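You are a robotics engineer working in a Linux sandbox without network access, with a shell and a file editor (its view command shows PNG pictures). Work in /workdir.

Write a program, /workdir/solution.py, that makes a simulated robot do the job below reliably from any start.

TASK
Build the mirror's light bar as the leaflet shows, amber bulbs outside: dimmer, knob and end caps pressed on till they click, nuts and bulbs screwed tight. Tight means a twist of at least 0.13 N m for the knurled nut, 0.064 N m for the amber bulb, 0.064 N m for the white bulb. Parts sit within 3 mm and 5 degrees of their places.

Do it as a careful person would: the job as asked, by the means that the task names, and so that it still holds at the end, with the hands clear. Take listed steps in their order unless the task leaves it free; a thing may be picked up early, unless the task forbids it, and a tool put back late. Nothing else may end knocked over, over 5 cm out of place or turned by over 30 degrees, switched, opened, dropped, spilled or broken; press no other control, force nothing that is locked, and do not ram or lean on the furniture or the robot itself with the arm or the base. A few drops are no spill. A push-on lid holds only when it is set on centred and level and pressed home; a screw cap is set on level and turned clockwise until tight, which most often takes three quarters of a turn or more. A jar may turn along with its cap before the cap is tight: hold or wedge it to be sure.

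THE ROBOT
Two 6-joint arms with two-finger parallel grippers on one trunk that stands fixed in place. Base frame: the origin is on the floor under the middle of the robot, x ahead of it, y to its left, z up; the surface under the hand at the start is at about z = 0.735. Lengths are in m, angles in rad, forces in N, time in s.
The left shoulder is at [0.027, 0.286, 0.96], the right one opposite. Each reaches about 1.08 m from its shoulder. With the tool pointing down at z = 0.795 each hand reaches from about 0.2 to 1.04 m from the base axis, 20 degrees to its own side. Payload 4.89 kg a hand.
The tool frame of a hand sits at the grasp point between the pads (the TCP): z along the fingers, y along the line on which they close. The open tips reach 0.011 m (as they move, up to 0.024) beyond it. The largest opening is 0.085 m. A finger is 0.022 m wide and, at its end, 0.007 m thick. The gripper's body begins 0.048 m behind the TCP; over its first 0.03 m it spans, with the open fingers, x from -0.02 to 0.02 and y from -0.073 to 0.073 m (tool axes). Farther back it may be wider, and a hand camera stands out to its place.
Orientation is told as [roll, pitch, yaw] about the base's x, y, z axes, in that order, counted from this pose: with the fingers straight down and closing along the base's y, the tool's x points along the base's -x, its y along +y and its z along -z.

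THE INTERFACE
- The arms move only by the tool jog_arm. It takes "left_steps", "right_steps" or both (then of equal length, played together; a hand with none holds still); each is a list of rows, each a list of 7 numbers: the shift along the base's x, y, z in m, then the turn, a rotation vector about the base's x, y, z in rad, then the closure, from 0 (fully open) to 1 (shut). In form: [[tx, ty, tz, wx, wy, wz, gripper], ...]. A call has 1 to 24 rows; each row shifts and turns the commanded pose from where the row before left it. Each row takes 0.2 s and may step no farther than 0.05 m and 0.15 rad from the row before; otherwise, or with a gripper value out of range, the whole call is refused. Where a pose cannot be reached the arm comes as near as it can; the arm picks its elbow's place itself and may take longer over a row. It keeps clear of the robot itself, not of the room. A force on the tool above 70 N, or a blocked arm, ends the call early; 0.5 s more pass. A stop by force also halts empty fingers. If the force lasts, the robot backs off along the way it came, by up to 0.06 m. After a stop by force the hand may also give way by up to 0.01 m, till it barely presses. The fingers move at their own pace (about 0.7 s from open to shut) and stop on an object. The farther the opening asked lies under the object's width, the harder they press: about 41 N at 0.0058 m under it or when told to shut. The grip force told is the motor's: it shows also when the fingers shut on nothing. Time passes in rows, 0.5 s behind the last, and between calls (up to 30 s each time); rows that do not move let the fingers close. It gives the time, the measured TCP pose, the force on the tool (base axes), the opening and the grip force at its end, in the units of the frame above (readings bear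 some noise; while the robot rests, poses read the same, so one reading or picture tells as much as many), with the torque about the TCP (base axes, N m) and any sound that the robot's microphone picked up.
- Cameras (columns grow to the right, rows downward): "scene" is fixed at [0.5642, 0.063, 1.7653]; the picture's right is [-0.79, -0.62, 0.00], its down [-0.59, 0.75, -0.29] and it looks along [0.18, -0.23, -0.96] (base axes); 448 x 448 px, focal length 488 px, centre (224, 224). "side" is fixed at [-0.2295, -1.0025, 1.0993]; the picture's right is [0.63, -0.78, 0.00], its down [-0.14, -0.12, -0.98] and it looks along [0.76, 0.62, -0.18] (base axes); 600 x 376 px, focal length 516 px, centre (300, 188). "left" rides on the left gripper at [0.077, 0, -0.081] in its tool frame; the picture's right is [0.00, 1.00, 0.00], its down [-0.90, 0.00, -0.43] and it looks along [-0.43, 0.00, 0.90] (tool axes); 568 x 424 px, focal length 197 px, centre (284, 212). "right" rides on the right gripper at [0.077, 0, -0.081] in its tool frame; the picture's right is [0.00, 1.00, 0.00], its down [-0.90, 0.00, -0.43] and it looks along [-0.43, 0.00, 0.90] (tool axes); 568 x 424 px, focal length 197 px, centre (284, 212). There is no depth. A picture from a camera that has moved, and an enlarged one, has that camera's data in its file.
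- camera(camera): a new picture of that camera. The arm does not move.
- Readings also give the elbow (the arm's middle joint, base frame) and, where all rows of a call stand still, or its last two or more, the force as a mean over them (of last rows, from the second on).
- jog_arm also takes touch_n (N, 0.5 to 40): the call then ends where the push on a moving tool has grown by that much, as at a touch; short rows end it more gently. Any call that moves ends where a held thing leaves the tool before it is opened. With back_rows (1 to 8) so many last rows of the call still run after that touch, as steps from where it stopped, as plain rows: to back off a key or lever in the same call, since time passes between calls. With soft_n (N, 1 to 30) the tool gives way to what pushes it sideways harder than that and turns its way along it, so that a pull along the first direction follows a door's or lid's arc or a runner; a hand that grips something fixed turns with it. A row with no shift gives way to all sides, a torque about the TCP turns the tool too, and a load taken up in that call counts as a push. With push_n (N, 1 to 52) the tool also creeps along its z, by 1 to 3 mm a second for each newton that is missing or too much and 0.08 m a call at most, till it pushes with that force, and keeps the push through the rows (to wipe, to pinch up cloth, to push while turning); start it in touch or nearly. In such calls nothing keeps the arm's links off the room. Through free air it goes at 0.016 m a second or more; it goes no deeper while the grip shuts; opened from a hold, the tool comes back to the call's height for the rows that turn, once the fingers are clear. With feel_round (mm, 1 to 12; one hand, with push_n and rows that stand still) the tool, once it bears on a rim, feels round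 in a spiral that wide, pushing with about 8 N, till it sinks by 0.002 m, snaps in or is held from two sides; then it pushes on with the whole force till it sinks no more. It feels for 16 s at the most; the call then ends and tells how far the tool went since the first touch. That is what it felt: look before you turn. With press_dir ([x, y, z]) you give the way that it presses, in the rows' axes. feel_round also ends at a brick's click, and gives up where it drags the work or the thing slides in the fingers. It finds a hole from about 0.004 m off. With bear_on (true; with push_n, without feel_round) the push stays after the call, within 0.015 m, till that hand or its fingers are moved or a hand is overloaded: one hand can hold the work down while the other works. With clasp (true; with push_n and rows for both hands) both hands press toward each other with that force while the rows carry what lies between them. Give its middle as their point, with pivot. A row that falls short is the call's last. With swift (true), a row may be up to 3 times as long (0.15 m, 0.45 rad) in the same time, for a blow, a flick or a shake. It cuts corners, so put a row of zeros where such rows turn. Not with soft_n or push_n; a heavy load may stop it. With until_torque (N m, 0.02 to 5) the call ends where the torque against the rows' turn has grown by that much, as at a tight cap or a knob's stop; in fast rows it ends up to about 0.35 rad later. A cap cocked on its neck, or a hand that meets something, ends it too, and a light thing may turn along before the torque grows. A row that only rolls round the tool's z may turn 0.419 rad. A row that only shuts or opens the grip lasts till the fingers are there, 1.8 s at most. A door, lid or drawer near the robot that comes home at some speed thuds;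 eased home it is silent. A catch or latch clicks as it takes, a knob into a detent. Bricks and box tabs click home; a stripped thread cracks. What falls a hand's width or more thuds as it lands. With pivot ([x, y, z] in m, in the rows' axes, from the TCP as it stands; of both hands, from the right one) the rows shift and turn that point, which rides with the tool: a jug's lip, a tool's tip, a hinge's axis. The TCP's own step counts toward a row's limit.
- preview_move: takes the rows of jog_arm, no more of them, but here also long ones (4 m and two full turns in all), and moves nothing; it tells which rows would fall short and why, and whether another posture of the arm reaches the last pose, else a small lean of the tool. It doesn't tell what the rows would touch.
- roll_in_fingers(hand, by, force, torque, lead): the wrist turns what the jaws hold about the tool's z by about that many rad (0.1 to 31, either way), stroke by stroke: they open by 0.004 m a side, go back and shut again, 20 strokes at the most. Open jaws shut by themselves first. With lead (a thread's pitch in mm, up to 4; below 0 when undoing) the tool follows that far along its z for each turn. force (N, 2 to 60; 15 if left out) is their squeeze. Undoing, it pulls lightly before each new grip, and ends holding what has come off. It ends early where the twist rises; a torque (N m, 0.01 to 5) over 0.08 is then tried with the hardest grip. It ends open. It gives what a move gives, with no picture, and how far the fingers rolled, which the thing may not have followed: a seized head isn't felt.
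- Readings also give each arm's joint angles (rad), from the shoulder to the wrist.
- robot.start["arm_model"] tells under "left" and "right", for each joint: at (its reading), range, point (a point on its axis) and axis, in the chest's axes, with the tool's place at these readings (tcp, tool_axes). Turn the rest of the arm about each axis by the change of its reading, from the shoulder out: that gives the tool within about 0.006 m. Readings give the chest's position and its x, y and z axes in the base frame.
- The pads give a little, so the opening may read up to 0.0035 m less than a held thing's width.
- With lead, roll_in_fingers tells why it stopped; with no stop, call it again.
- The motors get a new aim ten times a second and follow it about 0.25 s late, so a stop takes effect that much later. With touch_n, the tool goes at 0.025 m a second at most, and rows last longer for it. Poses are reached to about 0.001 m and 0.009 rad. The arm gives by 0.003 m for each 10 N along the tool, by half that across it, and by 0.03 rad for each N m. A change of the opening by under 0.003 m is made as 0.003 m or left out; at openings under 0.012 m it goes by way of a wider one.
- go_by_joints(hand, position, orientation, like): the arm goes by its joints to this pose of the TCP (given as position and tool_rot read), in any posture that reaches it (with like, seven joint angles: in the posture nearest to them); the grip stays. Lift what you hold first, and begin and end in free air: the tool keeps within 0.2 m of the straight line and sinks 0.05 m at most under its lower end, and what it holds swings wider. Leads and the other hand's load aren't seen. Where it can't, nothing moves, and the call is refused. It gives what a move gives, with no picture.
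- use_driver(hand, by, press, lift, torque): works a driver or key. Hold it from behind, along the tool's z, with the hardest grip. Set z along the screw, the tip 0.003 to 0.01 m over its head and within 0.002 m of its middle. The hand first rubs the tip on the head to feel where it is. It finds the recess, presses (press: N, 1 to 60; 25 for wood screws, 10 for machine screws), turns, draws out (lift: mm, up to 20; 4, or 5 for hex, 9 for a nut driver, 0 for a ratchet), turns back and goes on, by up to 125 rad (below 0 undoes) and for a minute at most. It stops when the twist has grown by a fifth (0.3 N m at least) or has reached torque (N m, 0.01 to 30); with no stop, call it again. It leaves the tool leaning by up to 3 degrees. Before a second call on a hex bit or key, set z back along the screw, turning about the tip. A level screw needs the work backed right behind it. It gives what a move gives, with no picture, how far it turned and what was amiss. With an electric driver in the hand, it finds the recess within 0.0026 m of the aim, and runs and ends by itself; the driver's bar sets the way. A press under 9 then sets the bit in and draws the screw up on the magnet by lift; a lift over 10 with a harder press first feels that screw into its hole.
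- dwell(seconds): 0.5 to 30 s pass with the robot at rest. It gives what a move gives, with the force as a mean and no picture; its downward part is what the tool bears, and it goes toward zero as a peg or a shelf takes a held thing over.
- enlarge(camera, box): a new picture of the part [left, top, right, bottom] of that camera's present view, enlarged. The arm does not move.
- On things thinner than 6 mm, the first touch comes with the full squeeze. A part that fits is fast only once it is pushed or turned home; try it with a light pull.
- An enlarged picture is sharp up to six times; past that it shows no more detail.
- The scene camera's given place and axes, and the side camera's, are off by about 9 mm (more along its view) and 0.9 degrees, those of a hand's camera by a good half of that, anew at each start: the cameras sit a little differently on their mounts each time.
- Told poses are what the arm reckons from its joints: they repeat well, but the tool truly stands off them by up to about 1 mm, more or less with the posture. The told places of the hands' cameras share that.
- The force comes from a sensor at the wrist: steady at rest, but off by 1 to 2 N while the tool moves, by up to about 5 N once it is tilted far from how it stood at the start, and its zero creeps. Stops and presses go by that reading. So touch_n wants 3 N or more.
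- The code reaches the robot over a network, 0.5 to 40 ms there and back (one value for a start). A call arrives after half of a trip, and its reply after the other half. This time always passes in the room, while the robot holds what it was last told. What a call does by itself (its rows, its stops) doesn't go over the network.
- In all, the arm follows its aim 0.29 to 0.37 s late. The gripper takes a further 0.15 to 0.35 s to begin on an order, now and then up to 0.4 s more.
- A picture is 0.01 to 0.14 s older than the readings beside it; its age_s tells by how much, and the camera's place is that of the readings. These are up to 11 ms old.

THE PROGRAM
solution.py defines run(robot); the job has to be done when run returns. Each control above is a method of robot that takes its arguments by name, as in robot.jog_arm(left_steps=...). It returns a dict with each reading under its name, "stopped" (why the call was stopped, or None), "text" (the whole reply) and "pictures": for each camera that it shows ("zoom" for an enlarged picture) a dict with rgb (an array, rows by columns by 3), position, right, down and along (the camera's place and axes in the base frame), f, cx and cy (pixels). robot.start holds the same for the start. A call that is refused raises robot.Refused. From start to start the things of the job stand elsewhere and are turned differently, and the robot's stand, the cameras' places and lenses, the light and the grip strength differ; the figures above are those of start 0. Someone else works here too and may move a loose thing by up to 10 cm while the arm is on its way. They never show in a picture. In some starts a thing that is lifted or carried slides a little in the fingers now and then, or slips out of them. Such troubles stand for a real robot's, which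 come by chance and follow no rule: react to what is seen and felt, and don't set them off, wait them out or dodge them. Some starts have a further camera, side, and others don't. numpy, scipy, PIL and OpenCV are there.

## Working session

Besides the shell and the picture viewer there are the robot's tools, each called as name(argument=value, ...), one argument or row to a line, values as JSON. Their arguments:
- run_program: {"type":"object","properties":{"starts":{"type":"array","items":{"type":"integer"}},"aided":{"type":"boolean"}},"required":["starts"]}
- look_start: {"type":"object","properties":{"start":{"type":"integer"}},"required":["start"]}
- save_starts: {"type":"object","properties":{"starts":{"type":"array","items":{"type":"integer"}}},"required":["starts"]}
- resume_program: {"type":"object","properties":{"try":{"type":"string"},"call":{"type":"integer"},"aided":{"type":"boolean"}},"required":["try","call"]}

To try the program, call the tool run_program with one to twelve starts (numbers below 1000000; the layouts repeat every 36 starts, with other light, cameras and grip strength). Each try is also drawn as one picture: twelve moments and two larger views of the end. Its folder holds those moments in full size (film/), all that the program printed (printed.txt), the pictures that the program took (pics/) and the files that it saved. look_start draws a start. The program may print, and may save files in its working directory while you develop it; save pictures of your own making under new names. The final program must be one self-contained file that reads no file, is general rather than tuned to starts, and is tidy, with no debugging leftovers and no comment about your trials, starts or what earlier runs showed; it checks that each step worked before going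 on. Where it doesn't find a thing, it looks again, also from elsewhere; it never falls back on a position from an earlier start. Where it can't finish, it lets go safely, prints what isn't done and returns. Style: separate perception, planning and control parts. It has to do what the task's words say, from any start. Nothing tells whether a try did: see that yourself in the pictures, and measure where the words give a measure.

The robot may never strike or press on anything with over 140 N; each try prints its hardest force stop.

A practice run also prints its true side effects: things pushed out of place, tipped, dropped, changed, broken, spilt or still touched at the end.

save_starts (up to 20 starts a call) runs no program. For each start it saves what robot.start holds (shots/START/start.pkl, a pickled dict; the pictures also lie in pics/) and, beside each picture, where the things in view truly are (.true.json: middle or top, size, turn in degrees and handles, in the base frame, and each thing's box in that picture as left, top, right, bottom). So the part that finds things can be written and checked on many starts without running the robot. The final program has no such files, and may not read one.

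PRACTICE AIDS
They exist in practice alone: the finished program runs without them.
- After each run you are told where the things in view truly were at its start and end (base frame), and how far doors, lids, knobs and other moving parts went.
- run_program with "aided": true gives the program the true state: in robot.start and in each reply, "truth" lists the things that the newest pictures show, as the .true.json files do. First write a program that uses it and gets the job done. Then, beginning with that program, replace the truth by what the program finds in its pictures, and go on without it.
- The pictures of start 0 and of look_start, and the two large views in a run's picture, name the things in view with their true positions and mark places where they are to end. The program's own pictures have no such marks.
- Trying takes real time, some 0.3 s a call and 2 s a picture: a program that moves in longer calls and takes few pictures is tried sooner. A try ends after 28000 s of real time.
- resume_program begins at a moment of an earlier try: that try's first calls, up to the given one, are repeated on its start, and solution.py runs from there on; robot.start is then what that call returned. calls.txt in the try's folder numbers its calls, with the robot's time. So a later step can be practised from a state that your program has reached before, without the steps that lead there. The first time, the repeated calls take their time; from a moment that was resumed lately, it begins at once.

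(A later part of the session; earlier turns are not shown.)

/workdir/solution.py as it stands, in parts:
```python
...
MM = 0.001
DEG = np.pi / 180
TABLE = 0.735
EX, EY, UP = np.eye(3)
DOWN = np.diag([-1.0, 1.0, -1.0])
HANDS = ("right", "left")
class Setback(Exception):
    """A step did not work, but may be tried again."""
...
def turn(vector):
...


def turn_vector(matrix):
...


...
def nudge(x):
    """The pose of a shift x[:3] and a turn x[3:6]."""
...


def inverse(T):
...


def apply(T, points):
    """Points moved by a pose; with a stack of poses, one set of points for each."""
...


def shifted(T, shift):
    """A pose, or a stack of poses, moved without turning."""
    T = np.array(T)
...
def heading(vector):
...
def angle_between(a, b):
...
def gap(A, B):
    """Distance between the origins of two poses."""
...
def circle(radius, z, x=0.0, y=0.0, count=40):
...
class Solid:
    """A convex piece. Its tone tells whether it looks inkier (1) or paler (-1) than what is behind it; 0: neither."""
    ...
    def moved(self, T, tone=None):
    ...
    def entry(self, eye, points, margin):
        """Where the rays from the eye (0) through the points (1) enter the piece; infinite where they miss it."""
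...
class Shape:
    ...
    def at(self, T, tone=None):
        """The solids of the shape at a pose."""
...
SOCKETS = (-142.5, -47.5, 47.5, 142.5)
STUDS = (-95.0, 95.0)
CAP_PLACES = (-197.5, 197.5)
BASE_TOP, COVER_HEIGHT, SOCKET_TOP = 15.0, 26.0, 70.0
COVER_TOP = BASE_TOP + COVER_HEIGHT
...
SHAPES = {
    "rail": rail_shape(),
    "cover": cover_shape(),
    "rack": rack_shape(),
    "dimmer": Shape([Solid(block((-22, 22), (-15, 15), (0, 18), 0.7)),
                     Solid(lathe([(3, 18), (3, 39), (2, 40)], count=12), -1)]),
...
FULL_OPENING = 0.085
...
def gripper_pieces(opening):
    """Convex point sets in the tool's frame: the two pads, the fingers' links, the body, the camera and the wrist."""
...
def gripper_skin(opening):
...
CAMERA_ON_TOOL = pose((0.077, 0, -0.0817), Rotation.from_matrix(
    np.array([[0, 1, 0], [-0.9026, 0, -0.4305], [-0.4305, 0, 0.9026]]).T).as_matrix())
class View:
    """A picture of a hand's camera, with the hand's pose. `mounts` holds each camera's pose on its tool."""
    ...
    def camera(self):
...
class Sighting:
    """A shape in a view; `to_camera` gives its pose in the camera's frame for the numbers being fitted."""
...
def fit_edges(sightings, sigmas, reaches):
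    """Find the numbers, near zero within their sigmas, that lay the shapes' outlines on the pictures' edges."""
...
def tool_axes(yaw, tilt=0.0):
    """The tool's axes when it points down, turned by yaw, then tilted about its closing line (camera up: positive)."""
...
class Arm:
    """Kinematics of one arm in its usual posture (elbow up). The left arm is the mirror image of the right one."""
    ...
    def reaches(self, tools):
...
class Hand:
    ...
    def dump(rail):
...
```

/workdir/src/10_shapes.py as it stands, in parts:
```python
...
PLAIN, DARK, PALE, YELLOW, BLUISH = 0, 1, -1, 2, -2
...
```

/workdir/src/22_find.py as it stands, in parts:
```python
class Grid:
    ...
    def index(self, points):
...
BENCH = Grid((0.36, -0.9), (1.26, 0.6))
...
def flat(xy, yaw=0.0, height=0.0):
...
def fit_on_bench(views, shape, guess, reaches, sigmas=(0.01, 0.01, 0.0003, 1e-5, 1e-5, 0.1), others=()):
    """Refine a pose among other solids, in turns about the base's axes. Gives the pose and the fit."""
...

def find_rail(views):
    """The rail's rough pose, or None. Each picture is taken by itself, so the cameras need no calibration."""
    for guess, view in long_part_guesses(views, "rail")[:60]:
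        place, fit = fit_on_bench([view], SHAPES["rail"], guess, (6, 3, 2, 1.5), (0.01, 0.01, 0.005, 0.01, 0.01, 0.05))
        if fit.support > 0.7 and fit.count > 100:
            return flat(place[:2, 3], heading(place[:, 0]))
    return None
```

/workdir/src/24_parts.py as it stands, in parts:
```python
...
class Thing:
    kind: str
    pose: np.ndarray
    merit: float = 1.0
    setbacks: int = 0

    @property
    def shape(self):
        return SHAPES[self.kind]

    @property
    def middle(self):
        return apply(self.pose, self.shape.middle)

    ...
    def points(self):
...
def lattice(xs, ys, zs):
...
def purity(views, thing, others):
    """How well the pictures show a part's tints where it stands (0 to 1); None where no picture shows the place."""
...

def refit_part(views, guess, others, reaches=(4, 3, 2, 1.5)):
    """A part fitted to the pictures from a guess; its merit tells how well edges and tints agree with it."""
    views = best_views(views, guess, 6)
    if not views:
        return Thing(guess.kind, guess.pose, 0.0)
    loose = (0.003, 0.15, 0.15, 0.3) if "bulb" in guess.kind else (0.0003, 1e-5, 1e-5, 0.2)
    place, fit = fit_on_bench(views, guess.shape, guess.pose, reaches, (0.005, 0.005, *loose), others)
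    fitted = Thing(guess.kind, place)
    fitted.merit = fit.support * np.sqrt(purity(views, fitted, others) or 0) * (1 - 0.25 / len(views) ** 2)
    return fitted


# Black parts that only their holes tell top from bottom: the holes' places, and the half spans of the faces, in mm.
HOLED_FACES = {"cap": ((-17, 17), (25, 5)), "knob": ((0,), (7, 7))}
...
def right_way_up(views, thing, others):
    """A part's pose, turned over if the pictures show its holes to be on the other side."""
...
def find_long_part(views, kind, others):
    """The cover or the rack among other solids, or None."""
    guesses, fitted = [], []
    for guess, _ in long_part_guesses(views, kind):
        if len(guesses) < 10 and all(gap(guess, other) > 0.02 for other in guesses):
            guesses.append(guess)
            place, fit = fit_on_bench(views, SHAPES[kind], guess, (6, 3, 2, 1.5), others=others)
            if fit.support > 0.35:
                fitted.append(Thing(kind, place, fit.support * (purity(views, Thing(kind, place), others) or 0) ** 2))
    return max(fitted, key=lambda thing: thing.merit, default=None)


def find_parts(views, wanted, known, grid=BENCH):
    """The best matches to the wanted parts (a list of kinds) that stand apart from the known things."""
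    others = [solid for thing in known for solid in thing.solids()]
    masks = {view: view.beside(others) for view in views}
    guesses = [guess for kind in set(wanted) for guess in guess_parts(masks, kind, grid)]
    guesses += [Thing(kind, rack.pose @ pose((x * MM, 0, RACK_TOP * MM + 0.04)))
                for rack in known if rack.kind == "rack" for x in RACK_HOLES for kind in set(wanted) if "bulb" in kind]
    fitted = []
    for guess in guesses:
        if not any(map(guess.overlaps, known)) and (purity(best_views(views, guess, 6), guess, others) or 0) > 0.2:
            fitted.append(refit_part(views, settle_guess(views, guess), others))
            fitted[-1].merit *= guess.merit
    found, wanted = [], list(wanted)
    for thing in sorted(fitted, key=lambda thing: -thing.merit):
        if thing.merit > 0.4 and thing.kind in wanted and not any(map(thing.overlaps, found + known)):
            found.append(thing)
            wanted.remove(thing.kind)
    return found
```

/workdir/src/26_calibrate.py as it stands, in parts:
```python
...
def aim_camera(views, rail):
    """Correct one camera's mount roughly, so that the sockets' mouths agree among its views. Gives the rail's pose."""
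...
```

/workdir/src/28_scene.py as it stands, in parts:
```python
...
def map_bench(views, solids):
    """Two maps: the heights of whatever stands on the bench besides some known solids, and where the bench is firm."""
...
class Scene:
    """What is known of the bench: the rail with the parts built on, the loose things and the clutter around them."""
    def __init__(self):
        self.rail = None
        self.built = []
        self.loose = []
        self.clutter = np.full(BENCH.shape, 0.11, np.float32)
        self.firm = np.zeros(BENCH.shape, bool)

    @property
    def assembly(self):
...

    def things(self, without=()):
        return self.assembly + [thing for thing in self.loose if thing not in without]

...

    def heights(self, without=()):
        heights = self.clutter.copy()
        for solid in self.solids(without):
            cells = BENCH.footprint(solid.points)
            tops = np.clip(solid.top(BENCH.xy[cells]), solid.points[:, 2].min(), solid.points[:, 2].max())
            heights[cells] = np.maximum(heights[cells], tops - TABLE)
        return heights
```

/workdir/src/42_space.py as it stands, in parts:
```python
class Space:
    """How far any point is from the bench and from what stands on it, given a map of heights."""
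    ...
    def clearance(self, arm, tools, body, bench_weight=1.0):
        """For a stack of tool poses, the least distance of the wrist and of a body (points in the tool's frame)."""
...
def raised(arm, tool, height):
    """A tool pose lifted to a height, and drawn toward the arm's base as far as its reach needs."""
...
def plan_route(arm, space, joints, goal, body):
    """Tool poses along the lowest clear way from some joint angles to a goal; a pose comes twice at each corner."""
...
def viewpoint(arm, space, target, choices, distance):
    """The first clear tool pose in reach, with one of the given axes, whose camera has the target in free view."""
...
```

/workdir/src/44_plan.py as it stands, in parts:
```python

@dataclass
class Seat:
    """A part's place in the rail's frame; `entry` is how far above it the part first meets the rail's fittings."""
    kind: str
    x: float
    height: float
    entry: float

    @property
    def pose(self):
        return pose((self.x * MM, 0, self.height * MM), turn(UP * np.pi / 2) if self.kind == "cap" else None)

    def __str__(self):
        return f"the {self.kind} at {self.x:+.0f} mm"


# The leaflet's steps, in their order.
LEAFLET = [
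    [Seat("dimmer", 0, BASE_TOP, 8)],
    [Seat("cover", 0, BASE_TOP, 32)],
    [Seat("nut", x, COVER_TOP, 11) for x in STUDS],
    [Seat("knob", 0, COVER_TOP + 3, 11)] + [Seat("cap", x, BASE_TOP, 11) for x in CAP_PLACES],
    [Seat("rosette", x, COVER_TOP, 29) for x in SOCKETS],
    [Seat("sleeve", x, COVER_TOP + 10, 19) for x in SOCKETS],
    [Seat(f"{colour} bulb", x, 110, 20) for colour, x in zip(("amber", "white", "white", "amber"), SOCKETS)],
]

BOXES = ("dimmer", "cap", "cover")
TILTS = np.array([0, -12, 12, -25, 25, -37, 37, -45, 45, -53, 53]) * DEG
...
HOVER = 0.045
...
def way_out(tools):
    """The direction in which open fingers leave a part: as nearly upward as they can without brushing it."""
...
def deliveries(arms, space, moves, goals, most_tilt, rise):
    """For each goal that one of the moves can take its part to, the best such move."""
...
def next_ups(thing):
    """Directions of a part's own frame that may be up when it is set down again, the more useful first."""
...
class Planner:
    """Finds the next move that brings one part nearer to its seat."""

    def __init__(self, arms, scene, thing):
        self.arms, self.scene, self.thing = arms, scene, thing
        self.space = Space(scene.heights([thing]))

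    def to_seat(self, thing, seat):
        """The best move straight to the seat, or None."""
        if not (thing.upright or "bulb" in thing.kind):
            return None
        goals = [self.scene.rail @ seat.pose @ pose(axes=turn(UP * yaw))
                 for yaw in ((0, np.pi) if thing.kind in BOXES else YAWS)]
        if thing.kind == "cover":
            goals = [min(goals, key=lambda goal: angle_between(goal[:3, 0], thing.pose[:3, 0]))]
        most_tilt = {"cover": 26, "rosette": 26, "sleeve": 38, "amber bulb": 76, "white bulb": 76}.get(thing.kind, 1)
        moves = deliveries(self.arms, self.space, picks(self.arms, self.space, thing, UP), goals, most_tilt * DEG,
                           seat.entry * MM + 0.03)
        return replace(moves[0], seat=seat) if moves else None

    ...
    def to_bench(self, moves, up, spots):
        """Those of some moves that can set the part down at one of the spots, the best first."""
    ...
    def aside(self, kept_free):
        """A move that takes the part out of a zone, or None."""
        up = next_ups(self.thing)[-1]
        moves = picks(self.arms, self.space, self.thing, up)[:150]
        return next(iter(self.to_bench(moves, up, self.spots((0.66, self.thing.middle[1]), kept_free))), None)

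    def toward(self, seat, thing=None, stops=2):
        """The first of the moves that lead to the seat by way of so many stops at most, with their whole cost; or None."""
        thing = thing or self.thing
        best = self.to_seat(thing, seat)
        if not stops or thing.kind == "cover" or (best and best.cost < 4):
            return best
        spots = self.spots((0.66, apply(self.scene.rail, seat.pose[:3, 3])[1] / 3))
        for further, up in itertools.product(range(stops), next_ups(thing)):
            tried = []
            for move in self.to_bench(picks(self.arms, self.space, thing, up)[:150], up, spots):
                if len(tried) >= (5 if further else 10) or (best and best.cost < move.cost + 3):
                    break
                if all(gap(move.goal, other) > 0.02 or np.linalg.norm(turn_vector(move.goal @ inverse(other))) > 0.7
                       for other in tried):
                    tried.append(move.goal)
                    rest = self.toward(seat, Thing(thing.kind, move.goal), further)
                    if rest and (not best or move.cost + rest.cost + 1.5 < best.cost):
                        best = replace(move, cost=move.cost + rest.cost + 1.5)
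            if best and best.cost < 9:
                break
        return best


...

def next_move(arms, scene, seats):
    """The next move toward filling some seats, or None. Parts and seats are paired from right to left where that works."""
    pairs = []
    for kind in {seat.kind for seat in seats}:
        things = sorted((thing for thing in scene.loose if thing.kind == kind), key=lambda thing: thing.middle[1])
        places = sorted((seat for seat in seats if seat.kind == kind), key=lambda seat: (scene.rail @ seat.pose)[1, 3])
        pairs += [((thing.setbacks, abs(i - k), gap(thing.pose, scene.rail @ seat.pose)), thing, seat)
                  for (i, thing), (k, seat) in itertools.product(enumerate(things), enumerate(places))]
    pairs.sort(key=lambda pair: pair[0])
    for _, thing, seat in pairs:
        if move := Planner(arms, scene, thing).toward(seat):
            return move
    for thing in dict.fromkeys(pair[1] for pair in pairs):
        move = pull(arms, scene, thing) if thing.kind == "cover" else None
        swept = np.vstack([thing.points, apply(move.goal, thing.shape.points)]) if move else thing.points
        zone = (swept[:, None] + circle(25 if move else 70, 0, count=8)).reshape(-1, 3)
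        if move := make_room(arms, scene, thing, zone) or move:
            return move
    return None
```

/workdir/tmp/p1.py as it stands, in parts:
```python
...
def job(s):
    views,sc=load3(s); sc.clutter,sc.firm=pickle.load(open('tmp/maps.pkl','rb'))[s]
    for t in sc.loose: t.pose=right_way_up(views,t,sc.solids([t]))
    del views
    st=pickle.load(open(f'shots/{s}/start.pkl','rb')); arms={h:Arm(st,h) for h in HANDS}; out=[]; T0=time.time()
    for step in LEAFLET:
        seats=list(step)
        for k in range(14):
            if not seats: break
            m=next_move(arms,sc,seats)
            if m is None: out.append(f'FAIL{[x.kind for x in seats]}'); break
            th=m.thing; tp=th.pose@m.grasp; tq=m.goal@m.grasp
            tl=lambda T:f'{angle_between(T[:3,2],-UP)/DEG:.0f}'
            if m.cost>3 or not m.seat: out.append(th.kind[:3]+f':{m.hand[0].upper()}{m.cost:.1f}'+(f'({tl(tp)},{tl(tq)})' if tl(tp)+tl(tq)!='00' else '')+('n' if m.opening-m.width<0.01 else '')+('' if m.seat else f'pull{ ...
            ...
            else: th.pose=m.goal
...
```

```bash
cd /workdir && python3 - <<'EOF'
p='src/22_find.py'; s=open(p).read()
s=s.replace('''def find_rail(views):''','''def find_rail(views, shape):''').replace('fit_on_bench([view], SHAPES["rail"], guess','fit_on_bench([view], shape, guess')
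open(p,'w').write(s)

p='src/24_parts.py'; s=open(p).read()
s=s.replace("    setbacks: int = 0\n","")
old=s[s.index("    loose = (0.003, 0.15"):s.index("# Black parts")]
new='''    fitted = []
    for sigmas, likely in [(ON_BENCH, 1.0)] + [(PROPPED, 0.85)] * ("bulb" in guess.kind):
        place, fit = fit_on_bench(views, guess.shape, guess.pose, reaches, sigmas, others)
        pure = purity(views, Thing(guess.kind, place), others) or 0
        fitted.append(Thing(guess.kind, place, likely * fit.support * np.sqrt(pure) * (1 - 0.25 / len(views) ** 2)))
    return max(fitted, key=lambda thing: thing.merit)


'''
s=s.replace(old,new)
s=s.replace('''def refit_part(''','''# How far a part may be from a guess (shifts, then turns) when it rests on the bench, and when something props it up.
ON_BENCH = (0.005, 0.005, 0.0003, 1e-5, 1e-5, 0.2)
PROPPED = (0.005, 0.005, 0.003, 0.15, 0.15, 0.3)


def refit_part(''')
s=s.replace('''            found.append(thing)
''','''            found.append(Thing(thing.kind, right_way_up(views, thing, others), thing.merit))
''')
s+='''

def fit_held(view, kind, held):
    """Refine the pose of a part in the tool's frame. Between flat pads it can only slide along them. Gives the fit too."""
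    shape, pivot = SHAPES[kind], pose(apply(held, np.zeros(3) if "bulb" in kind else SHAPES[kind].middle))
    wobble = 0.1 if "bulb" in kind else 0.01
    fingers = [Solid(points).moved(inverse(held)) for points in gripper_pieces(view.opening)[:6]]
    to_camera = inverse(view.mounts[view.hand])

    def placed(x):
        return pivot @ nudge(x) @ inverse(pivot) @ held

    fit = fit_edges([Sighting(view, shape, lambda x: to_camera @ placed(x), fingers, in_hand=True)],
                    (0.003, 0.0005, 0.002, wobble, 0.1, wobble), np.array([3, 2, 1.2, 1]) * MM)
    return placed(fit.x), fit
'''
open(p,'w').write(s)

p='src/28_scene.py'; s=open(p).read()
s=s.replace('''    def things(self''','''    @property
    def rail_shape(self):
        """The rail with the built parts. Those that sit with some play only hide it; their edges are not used."""
        solids = list(SHAPES["rail"].solids)
        for part in self.built:
            sunk = shifted(part.pose, -0.004 * UP) if part.kind == "sleeve" else part.pose  # the socket shows inside it
            solids += part.shape.at(sunk, PLAIN if part.kind in ("cover", "rosette", "sleeve") else None)
        return Shape(solids, SHAPES["rail"].bores)

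    def things(self''')
s=s.replace('''    def heights(self, without=()):
        heights = self.clutter.copy()
''','''    def heights(self, without=()):
        heights = np.where(self.clutter > self.overlooked, self.clutter, 0)
''')
s=s.replace('''        self.firm = np.zeros(BENCH.shape, bool)
''','''        self.firm = np.zeros(BENCH.shape, bool)
        self.overlooked = 0.0  # clutter up to this height is taken for marks and shadows
''')
open(p,'w').write(s)

p='src/42_space.py'; s=open(p).read()
s+='''

def vantage(arm, space, tool, body, screens, targets):
    """A clear pose a little away from a tool pose, whose camera sees some points past the solids that ride on the tool."""
    x, y, z = tool[:3, :3].T
    shifts = lattice((0, -25, -50, 25), (0, -50, 50, -100, 100), (0, -35, -70, -110)) @ np.array([x, y, z])
    shifts = np.vstack([shifts + up * UP for up in (0, 0.025, 0.06)])
    tools = np.array([shifted(tool, shift) for shift in shifts])
    in_tool = (targets - tools[:, None, :3, 3]) @ tool[:3, :3]
    in_camera = apply(inverse(CAMERA_ON_TOOL), in_tool.reshape(-1, 3))
    across, down = (in_camera[:, :2] / np.maximum(in_camera[:, 2:], 1e-3)).T
    seen = (np.abs(across) < 0.88) & (down > -0.8) & (down < 0.48)
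    for solid in screens:
        seen &= solid.entry(CAMERA_ON_TOOL[:3, 3], in_tool.reshape(-1, 3), 0.003) > 1
    costs = 4 * (1 - seen.reshape(len(tools), -1).mean(1)) + np.linalg.norm(shifts, axis=1) / 0.15
    usable = arm.reaches(tools) & (space.clearance(arm, tools, body) > 0.012)
    if not usable.any():
        raise Setback("there is no place to look from")
    return tools[usable][costs[usable].argmin()]
'''
open(p,'w').write(s)

p='src/44_plan.py'; s=open(p).read()
s=s.replace('''    """A part's place in the rail's frame; `entry` is how far above it the part first meets the rail's fittings."""
    kind: str
    x: float
    height: float
    entry: float
''','''    """A part's place in the rail's frame, in mm."""
    kind: str
    x: float
    height: float

    @property
    def fitting(self):
        return FITTINGS[self.kind.split()[-1]]
''')
s=s.replace('''@dataclass
class Seat:''','''@dataclass
class Fitting:
    """How a kind of part goes on; heights are in mm above its seat."""
    entry: float  # where it first meets the rail's pins, studs or sockets
    most_tilt: float  # of the tool that brings it, in degrees
    clicks: bool = False
    thread: float = 0.0  # where its thread takes
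    lead: float = 0.0
    torque: float = 0.0


FITTINGS = {
    "dimmer": Fitting(8, 1, clicks=True),
    "cover": Fitting(32, 26),
    "nut": Fitting(11, 1, thread=5, lead=0.8, torque=0.18),
    "knob": Fitting(11, 1, clicks=True),
    "cap": Fitting(11, 1, clicks=True),
    "rosette": Fitting(29, 26),
    "sleeve": Fitting(19, 38),
    "bulb": Fitting(20, 76, thread=8.4, lead=2.8, torque=0.1),
}


@dataclass
class Seat:''')
old=s[s.index("LEAFLET = ["):s.index("BOXES =")]
s=s.replace(old,'''LEAFLET = [
    [Seat("dimmer", 0, BASE_TOP)],
    [Seat("cover", 0, BASE_TOP)],
    [Seat("nut", x, COVER_TOP) for x in STUDS],
    [Seat("knob", 0, COVER_TOP + 3)] + [Seat("cap", x, BASE_TOP) for x in CAP_PLACES],
    [Seat("rosette", x, COVER_TOP) for x in SOCKETS],
    [Seat("sleeve", x, COVER_TOP + 10) for x in SOCKETS],
    [Seat(f"{colour} bulb", x, 110) for colour, x in zip(("amber", "white", "white", "amber"), SOCKETS)],
]

''')
old=s[s.index('        most_tilt = {"cover"'):s.index("        return replace(moves[0], seat")]
s=s.replace(old,'''        moves = deliveries(self.arms, self.space, self.picks(thing, UP), goals, seat.fitting.most_tilt * DEG,
                           seat.fitting.entry * MM + 0.03)
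''')
s=s.replace('''    """Finds the next move that brings one part nearer to its seat."""

    def __init__(self, arms, scene, thing):
        self.arms, self.scene, self.thing = arms, scene, thing
        self.space = Space(scene.heights([thing]))
''','''    """Finds the next move that brings one part nearer to its seat. After setbacks it varies its choice of grip."""

    def __init__(self, arms, scene, thing, setbacks=0):
        self.arms, self.scene, self.thing, self.setbacks = arms, scene, thing, setbacks
        self.space = Space(scene.heights([thing]))

    def picks(self, thing, up):
        chance, spread = np.random.default_rng(self.setbacks), np.clip(self.setbacks - 1, 0, 3)
        moves = picks(self.arms, self.space, thing, up)
        return sorted((replace(move, cost=move.cost + spread * chance.random()) for move in moves), key=lambda m: m.cost)
''')
s=s.replace("        moves = picks(self.arms, self.space, self.thing, up)[:150]\n","        moves = self.picks(self.thing, up)[:150]\n")
s=s.replace("self.to_bench(picks(self.arms, self.space, thing, up)[:150], up, spots)","self.to_bench(self.picks(thing, up)[:150], up, spots)")
s=s.replace("def next_move(arms, scene, seats):","def next_move(arms, scene, seats, setbacks):")
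s=s.replace("((thing.setbacks, abs(i - k),","((abs(i - k),")
s=s.replace('''    for _, thing, seat in pairs:
        if move := Planner(arms, scene, thing).toward(seat):
            return move
    for thing in dict.fromkeys(pair[1] for pair in pairs):
        move = pull(arms, scene, thing) if thing.kind == "cover" else None
        swept = np.vstack([thing.points, apply(move.goal, thing.shape.points)]) if move else thing.points
        zone = (swept[:, None] + circle(25 if move else 70, 0, count=8)).reshape(-1, 3)
''','''    for scene.overlooked, (_, thing, seat) in itertools.product((0.0, 0.013), pairs):
        if move := Planner(arms, scene, thing, setbacks).toward(seat):
            return move
    for thing in dict.fromkeys(pair[1] for pair in pairs):
        move = pull(arms, scene, thing) if thing.kind == "cover" else None
        zone = (thing.points[:, None] + circle(70, 0, count=8)).reshape(-1, 3)
        if move:
            fingers = apply(move.goal @ move.grasp, np.vstack(gripper_pieces(FULL_OPENING)[:6]))
            swept = np.vstack([thing.points, apply(move.goal, thing.shape.points), fingers])
            zone = (swept[:, None] + circle(10, 0, count=8)).reshape(-1, 3)
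''')
s+='''

def screwing_grip(arms, space, thing):
    """The best grip from straight above on a part that stands on its thread."""
    moves = [move for move in picks(arms, space, thing, UP) if move.grasp[2, 2] < -0.999 and np.hypot(*move.grasp[:2, 3]) < MM]
    if not moves:
        raise Setback(f"no hand can turn the {thing.kind}")
    return moves[0]
'''
open(p,'w').write(s)
EOF
cat > src/60_hand.py <<'EOF'


# ======================================================================================================================
# CONTROL
# ======================================================================================================================

WIDE_BOX = [95, 36, 473, 318]
SQUEEZE = 0.008  # how far under a part's width the fingers are asked to go
GIVE = 0.0003  # how far the arm yields for each newton
TOUCH = 4.0


class Link:
    """The robot, with its newest readings and what is known of its cameras' mounts."""

    def __init__(self, robot):
        self.robot, self.reply = robot, robot.start
        self.mounts = {name: CAMERA_ON_TOOL for name in HANDS}
        self.clicks = 0

    def move(self, control, **arguments):
        """Work a control. Gives the reason for an early stop, or None."""
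        try:
            self.reply = getattr(self.robot, control)(**arguments)
        except self.robot.Refused as refusal:
            raise Setback(f"the robot refused {control}: {refusal}") from None
        self.clicks += any(sound in str(self.reply.get("heard")) for sound in ("snap", "click"))
        return self.reply["stopped"]


class Hand:
    """One arm with its gripper and its camera. `move` is the move under way while it holds a part at the pose `held`."""

    def __init__(self, link, name):
        self.link, self.name = link, name
        self.arm = Arm(link.robot.start, name)
        self.side = 1 if name == "left" else -1
        self.asked = FULL_OPENING
        self.move = self.held = None

    def reading(self, what):
        return np.array(self.link.reply[f"{self.name}_{what}"], float)

    @property
    def tool(self):
        return pose(self.reading("position"), Rotation.from_euler("xyz", self.reading("tool_rot")).as_matrix() @ DOWN)

    @property
    def opening(self):
        return float(self.reading("opening"))

    @property
    def body(self):
        """Points on the gripper and on its load, in the tool's frame."""
        load = apply(self.held, self.move.thing.shape.skin) if self.move else np.zeros((0, 3))
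        return np.vstack([gripper_skin(round(self.opening, 3)), load])

    @property
    def screens(self):
        """The solids that may stand between the camera and what it is to see, in the tool's frame."""
        load = self.move.thing.shape.at(self.held) if self.move else []
        return [Solid(points) for points in gripper_pieces(self.opening)[:7]] + load

    def check_hold(self):
        if self.move and not -0.0045 < self.opening - self.move.width < 0.004:
            kind, self.move = self.move.thing.kind, None
            raise Setback(f"the {kind} is not between the fingers")

    def jog(self, tools, **options):
        """Pass through tool poses, a row for each. Gives the reason for an early stop, or None."""
        path, closure = [self.tool, *tools], float(np.clip(1 - self.asked / FULL_OPENING, 0, 1))
        rows = [[*map(float, b[:3, 3] - a[:3, 3]), *map(float, turn_vector(b @ inverse(a))), closure]
                for a, b in zip(path, path[1:])]
        for first in range(0, len(rows), 24):
            stop = self.link.move("jog_arm", **{f"{self.name}_steps": rows[first:first + 24]}, **options)
            self.check_hold()
            if stop:
                return stop
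        return None

    def stay(self, rows, **options):
        return self.jog([self.tool] * rows, **options)

    def line(self, goal, step=0.015, **options):
        start = self.tool
        shift, twist = goal[:3, 3] - start[:3, 3], turn_vector(goal @ inverse(start))
        count = int(max(np.linalg.norm(shift) / step, np.linalg.norm(twist) / 0.1)) + 1
        return self.jog([pose(start[:3, 3] + share * shift, turn(share * twist) @ start[:3, :3])
                         for share in np.r_[np.linspace(0, 1, count + 1)[1:], 1]], **options)

    def rise(self, height):
        """Go up, as far as the arm reaches, without brushing what is between the fingers."""
        way = UP if self.move else way_out(self.tool)
        goals = [shifted(self.tool, share * height * way) for share in (1, 0.8, 0.6, 0.4)]
        self.line(next((goal for goal in goals if self.arm.reaches(goal)), goals[-1]))

    def travel(self, goal, space):
        route = plan_route(self.arm, space, np.delete(self.reading("joint angles"), 2), goal, self.body)
        if stop := self.jog(route + [goal]):
            raise Setback(f"the {self.name} arm was stopped on its way: {stop}")

    def park(self, space):
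        place = pose((0.42, self.side * 0.57, 1.08), DOWN)
        if gap(self.tool, place) > 0.03:
            self.travel(place, space)

    def feel_to(self, goal):
        """Go straight to a pose, but stop at a touch. Gives whether there was one."""
        return bool(self.line(goal, 0.005, touch_n=TOUCH))

    def push(self, force, **options):
        """Push down with a force, then ease off. Gives the tool's pose under that force."""
        self.stay(6, push_n=force, press_dir=[0, 0, -1], **options)
        self.line(shifted(self.tool, (force - 2) * GIVE * UP))

    def set_opening(self, opening):
        opening = min(opening, FULL_OPENING)
        if opening != self.asked:
            self.asked = opening
            self.stay(2)

    def grip(self, move, held):
        self.set_opening(move.width - SQUEEZE)
        self.move, self.held = move, held
        self.check_hold()

    def release(self, opening):
        self.move = None
        self.set_opening(opening)

    def screw(self, fitting):
        """Turn what the fingers hold till it is tight. They end open."""
        self.move = None
        for _ in range(5):
            stop = self.link.move("roll_in_fingers", hand=self.name, by=25, force=20, torque=fitting.torque, lead=fitting.lead)
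            self.asked = self.opening
            if "torque asked" in str(stop):
                return
        raise Setback("a thread does not come tight")

    def look(self, box=WIDE_BOX):
        picture = self.link.robot.enlarge(camera=self.name, box=box)["pictures"]["zoom"]
        return View(picture, self.name, self.tool, self.opening, self.link.mounts)
EOF
cat > src/70_lookout.py <<'EOF'


# Where the hands look over the bench from: x, y and the tool's tilt.
STATIONS = {"right": [(0.65, -0.28, 0), (0.65, -0.56, 0), (0.70, -0.80, 0), (0.84, -0.52, -0.15), (0.82, -0.24, -0.15)],
            "left": [(0.65, 0.0, 0), (0.65, 0.28, 0), (0.72, 0.48, 0), (0.84, 0.26, -0.15), (0.80, 0.0, -0.15)]}


class Lookout:
    """Moves the hands' cameras about and keeps the scene up to date."""

    def __init__(self, hands, scene):
        self.hands, self.scene = hands, scene
        self.surveys = 0
        self.calibrated = False

    def space(self, without=()):
        return Space(self.scene.heights(without))

    def look_from(self, hand, tool, space):
        for other in self.hands.values():
            if other is not hand:
                other.park(space)
        hand.set_opening(hand.asked)
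        hand.travel(tool, space)
        return hand.look()

    def look_at(self, hand, targets, near, space):
        return self.look_from(hand, vantage(hand.arm, space, near, hand.body, hand.screens, targets), space)

    def wide_views(self, space):
        """Pictures of the whole bench; each survey takes them from other places."""
        shift = np.array([(0, 0, 0), (-0.05, 0.07, -0.02), (0.04, -0.07, 0.02)][self.surveys % 3])
        for name, hand in self.hands.items():
            for x, y, tilt in STATIONS[name]:
                station = pose(shift + (x, y, 1.04), tool_axes(0, tilt))
                yield self.look_from(hand, raised(hand.arm, station, station[2, 3]), space)

    def rail_views(self, rail, space):
        """Closer pictures of the rail, with the cameras turned in several ways."""
        for hand in reversed(self.hands.values()):
            for along, axes in ((0.07, tool_axes(1.5)), (0.1, tool_axes(0)), (0.07, tool_axes(-1.5)),
                                (0.05, turn(-hand.side * 0.4 * EX) @ tool_axes(0, -0.2))):
                tool = viewpoint(hand.arm, space, apply(rail, (hand.side * along, 0, 0.04)), [axes], 0.25)
                if tool is not None:
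                    yield self.look_from(hand, tool, space)

    def calibrate(self, views, rail):
        """Find how the cameras sit on the hands, from the rail, the cover and the rack. Gives the rail's pose."""
        long_parts = [Thing("rail", rail)]
        for name in self.hands:
            own = [view for view in views if view.hand == name]
            long_parts[0].pose = aim_camera(own, long_parts[0].pose)
            calibrate(own, long_parts, (4, 3, 2, 1.5))
        long_parts += filter(None, (find_long_part(views, kind, long_parts[0].solids()) for kind in ("cover", "rack")))
        if calibrate(views, long_parts, (3, 2, 1.5, 1.2)) < 0.6:
            views[0].mounts.update(dict.fromkeys(HANDS, CAMERA_ON_TOOL))
            raise Setback("the cameras' pictures do not agree")
        self.calibrated = True
        return long_parts[0].pose

    def survey(self, wanted):
        """Look over the whole bench for the rail, the wanted parts (a list of kinds) and all that is in the way."""
        scene, space = self.scene, self.space()
        for hand in self.hands.values():
            hand.set_opening(FULL_OPENING)
        views = list(self.wide_views(space))
        self.surveys += 1
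        rail = scene.rail if self.calibrated and self.follow_rail(views) else find_rail(views, scene.rail_shape)
        if rail is None:
            raise Setback("the rail is not to be seen")
        views += self.rail_views(rail, space)
        scene.rail = rail if self.calibrated else self.calibrate(views, rail)
        self.follow_rail(views)
        scene.loose = []
        for kind in ["cover"] * ("cover" in wanted) + ["rack"]:
            scene.loose += filter(None, [find_long_part(views, kind, scene.solids())])
        scene.loose += find_parts(views, [kind for kind in wanted if kind != "cover"], scene.things())
        scene.clutter, scene.firm = map_bench(views, scene.solids())

    def follow_rail(self, views, screens=()):
        """Refit the rail near its last pose. Gives whether it was found there."""
        scene = self.scene
        others = [solid for thing in scene.loose for solid in thing.solids()] + list(screens)
        place, fit = fit_on_bench(views, scene.rail_shape, flat(scene.rail[:2, 3], heading(scene.rail[:, 0])),
                                  (4, 2.5, 1.5, 1.2), (0.004, 0.004, 0.0005, 1e-5, 1e-5, 0.03), others)
        if fit.support > 0.5 and fit.count > 40:
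            scene.rail = place
        return scene.rail is place

    def confirm(self, hand, thing, tool):
        """Look at a loose part from near the place where it is to be gripped, and refit its pose."""
        others = self.scene.solids([thing])
        view = self.look_at(hand, thing.points[::max(len(thing.points) // 30, 1)], tool, self.space())
        if thing.kind == "cover":
            place, fit = fit_on_bench([view], thing.shape, thing.pose, (5, 3, 2, 1.2), others=others)
            seen = Thing(thing.kind, place, fit.support * (fit.count > 40))
        else:
            seen = refit_part([view], thing, others)
        if seen.merit < 0.25:
            raise Setback(f"the {thing.kind} is not where it was")
        thing.pose = right_way_up([view], seen, others)

    def sight_seat(self, hand, seat, tool):
        """From near a tool pose over a seat, refit the rail and the part in the hand."""
        sockets = sorted(SOCKETS, key=lambda x: abs(x - seat.x))[:1 if abs(seat.x) > 100 or seat.x in SOCKETS else 2]
        targets = np.vstack([circle(12, SOCKET_TOP, x, count=8) for x in sockets] + [lattice((seat.x,), (-25, 25), (BASE_TOP,))])
        view = self.look_at(hand, apply(self.scene.rail, targets), tool, self.space())
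        self.follow_held(hand, view)
        if not self.follow_rail([view], [solid.moved(view.tool, PLAIN) for solid in hand.move.thing.shape.at(hand.held)]):
            raise Setback("the rail is not where it was")

    def follow_held(self, hand, view):
        held, fit = fit_held(view, hand.move.thing.kind, hand.held)
        if "bulb" in hand.move.thing.kind and fit.support > 0.5:
            hand.held = held

    def seated(self, hand, seat):
        """Whether a look from where the hand is shows a part at its seat."""
        part = Thing(seat.kind, self.scene.rail @ seat.pose)
        view = self.look_at(hand, part.points[::max(len(part.points) // 30, 1)], hand.tool, self.space())
        self.follow_rail([view])
        return True
EOF
cat > src/80_fitter.py <<'EOF'


class Fitter:
    """Carries out the planned moves."""

    def __init__(self, hands, scene, lookout):
        self.hands, self.scene, self.lookout = hands, scene, lookout
        self.arms = {name: hand.arm for name, hand in hands.items()}

    def carry_out(self, move):
        """Gives whether the move filled its seat. It is left undone if a closer look calls for another plan."""
        hand, thing = self.hands[move.hand], move.thing
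        planned = thing.pose
        hand.set_opening(move.opening)
        self.lookout.confirm(hand, thing, planned @ move.grasp)
        if gap(planned, thing.pose) > 0.003 or np.linalg.norm(turn_vector(thing.pose @ inverse(planned))) > 0.15:
            return False
        self.reach_for(hand, move, self.lookout.space())
        if move.pulled:
            self.pull(hand, move)
            return False
        hand.grip(move, inverse(hand.tool) @ thing.pose)
        self.scene.loose.remove(thing)
        hand.rise(HOVER)
        if move.seat:
            self.fit(hand, move)
        else:
            self.set_down(hand, move.goal)
        return bool(move.seat)

    def reach_for(self, hand, move, space):
        """Bring the open fingers down around a part."""
        tool = move.thing.pose @ move.grasp
        hand.travel(shifted(tool, (0.025 if move.pulled else HOVER) * way_out(tool)), space)
        if hand.feel_to(tool) and gap(hand.tool, tool) > 0.002:
            raise Setback(f"something keeps the fingers from the {move.thing.kind}")

    def pull(self, hand, move):
        stop = hand.line(move.goal @ move.grasp, 0.005, touch_n=20)
        hand.rise(0.025)
        move.thing.pose = move.goal
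        if stop:
            raise Setback(f"the {move.thing.kind} is stuck on the bench")

    def set_down(self, hand, goal):
        move, tool = hand.move, goal @ inverse(hand.held)
        hand.travel(shifted(tool, HOVER * UP), self.lookout.space())
        self.lookout.follow_held(hand, hand.look())
        tool = goal @ inverse(hand.held)
        hand.line(shifted(tool, 0.015 * UP))
        hand.feel_to(shifted(tool, -0.004 * UP))
        if hand.tool[2, 3] - tool[2, 3] > 0.004:
            raise Setback(f"the place for the {move.thing.kind} is taken")
        self.scene.loose.append(Thing(move.thing.kind, goal))
        hand.release(move.width + 0.007)
        hand.rise(HOVER)

    def fit(self, hand, move):
        seat, fitting = move.seat, move.seat.fitting
        on_rail = inverse(self.scene.rail) @ move.goal
        for attempt in range(3):
            over = shifted(self.scene.rail @ on_rail @ inverse(hand.held), (self.top_of_way(seat) + 0.012) * UP)
            self.lookout.sight_seat(hand, seat, over)
            if self.insert(hand, seat, self.scene.rail @ on_rail):
                break
            hand.rise(self.top_of_way(seat) + 0.012)
        else:
            raise Setback(f"{seat} does not go on")
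        if fitting.lead:
            hand = self.screw(hand, seat)
        hand.release(max(move.width + 0.007, hand.asked))
        self.scene.built.append(Thing(seat.kind, on_rail))
        hand.rise(HOVER)
        self.lookout.seated(hand, seat)

    @staticmethod
    def top_of_way(seat):
        """How far above its seat a part is clear of the rail's fittings."""
        return (COVER_HEIGHT if seat.kind == "cap" else seat.fitting.entry) * MM

    def insert(self, hand, seat, goal):
        """Lower the held part onto its seat, or onto its thread. Gives whether it got there."""
        fitting, tool, link = seat.fitting, goal @ inverse(hand.held), hand.link

        def short():
            return (hand.tool[2, 3] - tool[2, 3]) / MM - fitting.thread

        outward = 0.002 * np.sign(seat.x) * self.scene.rail[:3, 0] * (seat.kind == "cap")  # clear of the cover's end
        hand.travel(shifted(tool, (self.top_of_way(seat) + 0.012) * UP + outward), self.lookout.space())
        hand.line(shifted(tool, (self.top_of_way(seat) + 0.004) * UP + outward))
        if seat.kind == "cap":
            hand.feel_to(shifted(tool, (fitting.entry + 6) * MM * UP + outward))
            hand.line(shifted(tool, (fitting.entry + 4) * MM * UP))
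        clicks = link.clicks
        hand.feel_to(shifted(tool, (fitting.thread - 3) * MM * UP))
        if fitting.clicks:
            hand.push(24)
            if short() > fitting.entry - 3:
                hand.push(24, feel_round=3)
            for force in (34, 44):
                if link.clicks == clicks and short() < fitting.entry - 3:
                    hand.push(force)
            return link.clicks > clicks
        if short() > 2:
            hand.push(8)
        if short() > 2:
            hand.push(10, feel_round=4)
        return short() < 2

    def screw(self, hand, seat):
        """Screw a part tight, with a new grip if the hand is not on its axis. Gives the hand that did it."""
        tool, part = hand.tool, Thing(seat.kind, shifted(self.scene.rail @ seat.pose, seat.fitting.thread * MM * UP))
        if angle_between(tool[:3, 2], -UP) > 2 * DEG or np.hypot(*hand.held[:2, 3]) > 0.0015:
            hand.release(hand.move.width + 0.007)
            hand.rise(HOVER)
            move = screwing_grip(self.arms, self.lookout.space(), part)
            self.scene.loose.append(part)
            space = self.lookout.space()
            self.scene.loose.remove(part)
            if move.hand != hand.name:
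                hand.park(space)
            hand = self.hands[move.hand]
            hand.set_opening(move.opening)
            self.reach_for(hand, move, space)
            hand.grip(move, inverse(hand.tool) @ part.pose)
        hand.screw(seat.fitting)
        return hand

    def clear_hands(self):
        """Put down what a hand still holds, and take both hands out of the way."""
        for hand in self.hands.values():
            if hand.move:
                hand.rise(HOVER)
                self.put_away(hand)
            elif hand.tool[2, 3] < TABLE + 0.16:
                hand.release(hand.opening + 0.01)
                hand.rise(HOVER)

    def put_away(self, hand):
        move = replace(hand.move, grasp=inverse(hand.held))
        planner = Planner(self.arms, self.scene, move.thing)
        spots = planner.spots(hand.tool[:2, 3])
        for up in (next_ups(move.thing)[-1], next_ups(move.thing)[0]):
            for found in planner.to_bench([move], up, spots):
                return self.set_down(hand, found.goal)
        raise Setback(f"there is no place to put down the {move.thing.kind}")
EOF
cat > src/90_main.py <<'EOF'


# ======================================================================================================================
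# THE JOB
# ======================================================================================================================

MOST_SETBACKS = 8
MOST_MOVES = 30


class Job:
    def __init__(self, robot):
        link = Link(robot)
        self.hands, self.scene = {name: Hand(link, name) for name in HANDS}, Scene()
        self.lookout = Lookout(self.hands, self.scene)
        self.fitter = Fitter(self.hands, self.scene, self.lookout)
        self.open_seats = [seat for step in LEAFLET for seat in step]
        self.in_doubt = True

    def advance(self, seats, setbacks):
        """Make one move toward filling some seats."""
        if self.in_doubt:
            self.fitter.clear_hands()
            self.lookout.survey([seat.kind for seat in self.open_seats])
        self.in_doubt = True
        move = next_move(self.fitter.arms, self.scene, seats, setbacks)
        if move is None:
            raise Setback(f"no way is found to bring {seats[0]}")
        if self.fitter.carry_out(move):
            self.open_seats.remove(move.seat)
        self.in_doubt = False

    def do_step(self, step):
        """Fill the seats of one of the leaflet's steps. Gives whether that worked."""
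        setbacks = 0
        for _ in range(MOST_MOVES):
            seats = [seat for seat in step if seat in self.open_seats]
            if not seats or setbacks > MOST_SETBACKS:
                break
            try:
                self.advance(seats, setbacks)
            except Setback as setback:
                print(f"Setback: {setback}.")
                setbacks += 1
        return not any(seat in self.open_seats for seat in step)

    def finish(self):
        try:
            self.fitter.clear_hands()
            for hand in self.hands.values():
                hand.park(self.lookout.space())
        except Setback as setback:
            print(f"Setback: {setback}.")


def run(robot):
    job = Job(robot)
    all(job.do_step(step) for step in LEAFLET)
    job.finish()
    print("Not done: " + ", ".join(map(str, job.open_seats)) + "." if job.open_seats else "The light bar is built.")
EOF
cat > tmp/trace.py <<'EOF'


import pickle, time
np.set_printoptions(precision=2,suppress=True,linewidth=170)
LOG=open('log.txt','w'); T0=time.time(); NC=[0]; REC=[]; JOB=[None]
def log(*a): print(f'[{NC[0]}]',*a,file=LOG,flush=True)
def _wrap(cls,name,before=None,after=None):
    f=getattr(cls,name) if not isinstance(cls,dict) else cls[name]
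    def g(*a,**k):
        if before: before(*a,**k)
        r=f(*a,**k)
        if after: after(r,*a,**k)
        return r
    if isinstance(cls,dict): cls[name]=g
    else: setattr(cls,name,g)
def d6(A,B): return np.r_[(A[:3,3]-B[:3,3])/MM,turn_vector(A@inverse(B))/DEG].round(1)
def _mv(r,link,control,**k):
    NC[0]+=1; rep=link.reply; h=k.get('hand') or ('left' if 'left_steps' in k else 'right')
    opt={a:b for a,b in k.items() if 'steps' not in a and a not in('hand','press_dir')}
    if r or opt or rep.get('heard'):
        log('   ',h[0],opt,'z',round((rep[h+'_position'][2]-TABLE)/MM,1),'F',np.round(rep[h+'_wrist_force'],1),'op',rep[h+'_opening'],r or '',rep.get('heard') or '',*[f'{a}={b}' for a,b in rep.items() if not a.startswith(('left','right','chest')) and a not in('t','text','stopped','pictures','heard','truth')])
_wrap(Link,'move',after=_mv)
def _lk(v,hand,*a,**k):
    NC[0]+=1; v.n=NC[0]; REC.append((v.n,v.hand,v.tool,v.opening,v.f,v.centre+.5))
_wrap(Hand,'look',after=_lk)
G=globals(); EV=[]
def _fh(r,view,kind,held):
    log('  held',kind,'fit',np.r_[r[1].x[:3]/MM,r[1].x[3:]/DEG].round(1),f'sup {r[1].support:.2f} n {r[1].count}','spread',np.r_[r[1].spread[:3]/MM,r[1].spread[3:]/DEG].round(1)); EV.append(('held',view.n,kind,held))
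_wrap(G,'fit_held',after=_fh)
LASTFIT=[None]
_wrap(G,'fit_on_bench',after=lambda r,*a,**k: LASTFIT.__setitem__(0,r[1]))
def _fr(r,lo,views,screens=()):
    f=LASTFIT[0]; log('  rail',r,(f.x[:3]/MM).round(1),round(f.x[5]/DEG,2),f'sup {f.support:.2f} n {f.count}',(f.spread[:2]/MM).round(2)); EV.append(('rail',views[0].n,lo.scene.rail,[(t.kind,t.pose) for t in lo.scene.built]))
_wrap(Lookout,'follow_rail',after=_fr)
INS=[False]
def _rp(r,views,guess,*a,**k):
    if len(views)==1: log('  part',guess.kind,d6(r.pose,guess.pose),f'merit {r.merit:.2f} sup {LASTFIT[0] and LASTFIT[0].support:.2f}'); EV.append(('part',views[0].n,guess.kind,guess.pose,r.pose))
_wrap(G,'refit_part',after=_rp)
def _co(f,m):
    tl=lambda T:f'{angle_between(T[:3,2],-UP)/DEG:.0f}'
    log(f'MOVE {time.time()-T0:.0f}s {m.thing.kind} {m.hand} at {m.thing.middle[:2].round(3).tolist()} tilt {tl(m.thing.pose@m.grasp)},{tl(m.goal@m.grasp)} cost {m.cost:.1f} ->',m.seat or ('pull' if m.pulled else m.goal[:2,3].round(3).tolist()))
_wrap(Fitter,'carry_out',before=_co)
_wrap(Hand,'grip',before=lambda h,m,held: log('  grip err',d6(h.tool,m.thing.pose@m.grasp)),after=lambda r,h,m,held: log('  opening',round((h.opening-m.width)/MM,1),'force',h.reading('grasp_force')))
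def _ft(r,h,goal): log('    feel err',d6(h.tool,goal))
_wrap(Hand,'feel_to',after=_ft)
_wrap(Hand,'push',after=lambda r,h,*a,**k: log('    eased z',round((h.tool[2,3]-TABLE)/MM,1),h.reading('wrist_force').round(1)))
_wrap(Fitter,'insert',after=lambda r,f,h,seat,goal: log('  inserted',r,d6(h.tool@h.held,goal)))
def _sv(r,lo,wanted):
    sc=lo.scene; log(f'SURVEY {time.time()-T0:.0f}s',sc.rail[:2,3].round(4).tolist(),round(heading(sc.rail[:,0])/DEG,1),len(wanted),len(sc.loose)-1,' '.join(f'{t.kind[:3]}:{t.merit:.2f}' for t in sc.loose))
_wrap(Lookout,'survey',after=_sv)
def _dump():
    j=JOB[0]; pickle.dump(dict(rec=REC,ev=EV,mounts=j.hands['left'].link.mounts,states=STATES),open('D.pkl','wb'))
STATES={}
def _adv(j,seats,setbacks):
    sc=j.scene; JOB[0]=j
    if not any(h.move for h in j.hands.values()):
        STATES[NC[0]]=dict(rail=sc.rail,built=[(t.kind,t.pose) for t in sc.built],loose=[(t.kind,t.pose) for t in sc.loose],maps=MAPS(sc),open=[(s.kind,s.x) for s in j.open_seats],asked={n:h.asked for n,h in j.hands.items()},doubt=j.in_doubt)
    _dump()
import zlib
_MC={}
def MAPS(sc):
    if id(sc.firm) not in _MC: _MC[id(sc.firm)]=(sc.firm,zlib.compress(pickle.dumps((sc.clutter,sc.firm))))
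    return _MC[id(sc.firm)][1]
_wrap(Job,'advance',before=_adv)
_S=Setback.__init__
def _si(self,*a): _S(self,*a); log('SETBACK',*a)
Setback.__init__=_si
_run=run
def run(robot):
    if RESUME:
        st=pickle.loads(zlib.decompress(bytes.fromhex(RESUME))); robot.start.setdefault('arm_model',st['start']['arm_model']); robot.start.setdefault('chest position',st['start']['chest position']); NC[0]=st['n']
        def init(r,j,robot):
            sc=j.scene; sc.rail=st['rail']; sc.built=[Thing(*a) for a in st['built']]; sc.loose=[Thing(*a) for a in st['loose']]; sc.clutter,sc.firm=pickle.loads(zlib.decompress(st['maps']))
            j.open_seats=[s for s in j.open_seats if (s.kind,s.x) in st['open']]; j.in_doubt=st['doubt']; j.lookout.calibrated=True
            for n,h in j.hands.items(): h.asked=st['asked'][n]
            h.link.mounts.update(st['mounts'])
        _wrap(Job,'__init__',after=init)
    try: _run(robot)
    finally:
        if JOB[0]: _dump()
        log(f'END {time.time()-T0:.0f}s')
EOF
cat > dev.sh <<'EOF'
#!/bin/bash
# usage: dev.sh [try call] ; env STEPS=n limits the leaflet, MS=most setbacks
cd /workdir; cat src/*.py tmp/trace.py > solution.py
python3 - "$@" >> solution.py <<'PY'
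import sys,pickle,zlib,os
if len(sys.argv)>2:
    D=pickle.load(open(f'runs/{sys.argv[1]}/D.pkl','rb')); n=int(sys.argv[2]); st=dict(D['states'][n],n=n,mounts=D['mounts'])
    s=int(sys.argv[1].split('start')[1]); z=pickle.load(open(f'shots/{s%36}/start.pkl','rb')); st['start']={k:z[k] for k in('arm_model','chest position')}
    print(f'RESUME="{zlib.compress(pickle.dumps(st)).hex()}"')
else: print('RESUME=None')
if os.environ.get('STEPS'): print(f'del LEAFLET[{os.environ["STEPS"]}:]')
if os.environ.get('MS'): print(f'MOST_SETBACKS={os.environ["MS"]}')
PY
python3 -m py_compile solution.py && wc -l solution.py
EOF
chmod +x dev.sh; sed -i 's/next_move(arms,sc,seats)/next_move(arms,sc,seats,0)/' tmp/p1.py; python3 tmp/p1.py 0 16 15; MS=1 ./dev.sh
```

```text
0 15s dim:R3.4(45,45)> cap:R5.2(45,45)> cap:R4.9(45,45)>
16 28s dim:R3.5(45,45)> kno:R0.8(12,12)> sle:R0.2(12,12)> cov:R-2.6(25,25)pull0.04 cap:R0.3> cov:R-2.5(25,25)pull0.04 cap:L6.2> cap:R4.5(53,37)> cap:R6.6> cap:R5.0(45,45)> amb:L5.0(30,69)
15 20s dim:R3.4(45,45)> nut:R0.2(12,12)> cov:R-1.6(25,25)pull0.02 cap:R5.5(45,45)> cap:L8.9(12,12)n> cap:L5.1(53,37)> amb:L3.7(37,35)> amb:L4.8(22,19)n> whi:L3.1(30,57)
2097 solution.py
```

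run_program(
  starts=[0],
)

```text
start 0: the program ran to its end; ended at 1777 s after 540 calls; force stops 0; side effects: none; picture: runs/021_start0/film.png
truly, at the start (base frame, m): lamp rail middle [0.805, -0.26, 0.77], turned -90.0 degrees; steel cover middle [0.92, -0.298, 0.748], turned -92.0 degrees; brass rosette middle [0.637, -0.137, 0.74], turned 7.0 degrees; lamp sleeve middle [0.703, -0.561, 0.746], turned 63.0 degrees; brass rosette middle [0.721, -0.115, 0.74], turned 136.0 degrees; lamp sleeve middle [0.765, -0.55, 0.746], turned -93.0 degrees; brass rosette middle [0.618, -0.379, 0.74], turned -166.0 degrees; lamp sleeve middle [0.898, -0.526, 0.746], turned -148.0 degrees; brass rosette middle [0.7, -0.306, 0.74], turned 88.0 degrees; lamp sleeve middle [0.971, -0.539, 0.746], turned 34.0 degrees; dimmer module middle [0.653, -0.228, 0.75], turned 168.0 degrees; knurled nut middle [0.732, -0.502, 0.743], turned 33.0 degrees; end cap middle [0.656, -0.049, 0.743], turned 87.0 degrees; knurled nut middle [0.666, -0.484, 0.743], turned 22.0 degrees; end cap middle [0.61, -0.458, 0.743], turned -178.0 degrees; dimmer knob middle [0.698, -0.427, 0.743], turned 48.0 degrees
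truly, at the end (base frame, m): lamp rail middle [0.803, -0.266, 0.77], turned -90.0 degrees; steel cover middle [0.803, -0.265, 0.763], turned -90.0 degrees; brass rosette middle [0.803, -0.218, 0.781], turned 71.0 degrees; lamp sleeve middle [0.804, -0.408, 0.797], turned 152.0 degrees; brass rosette middle [0.803, -0.123, 0.781], turned -92.0 degrees; lamp sleeve middle [0.803, -0.313, 0.797], turned -82.0 degrees; brass rosette middle [0.803, -0.408, 0.781], turned -43.0 degrees; lamp sleeve middle [0.802, -0.123, 0.797], turned 95.0 degrees; brass rosette middle [0.804, -0.312, 0.781], turned -63.0 degrees; lamp sleeve middle [0.803, -0.217, 0.797], turned 123.0 degrees; dimmer module middle [0.804, -0.266, 0.77], turned 90.0 degrees; knurled nut middle [0.804, -0.361, 0.784], turned 29.0 degrees; end cap middle [0.802, -0.068, 0.765], turned -90.0 degrees; knurled nut middle [0.803, -0.171, 0.784], turned 163.0 degrees; end cap middle [0.804, -0.463, 0.764], turned 88.0 degrees; dimmer knob middle [0.804, -0.266, 0.787], turned 65.0 degrees
Setback: the cap at +198 mm does not go on.
The light bar is built.
```

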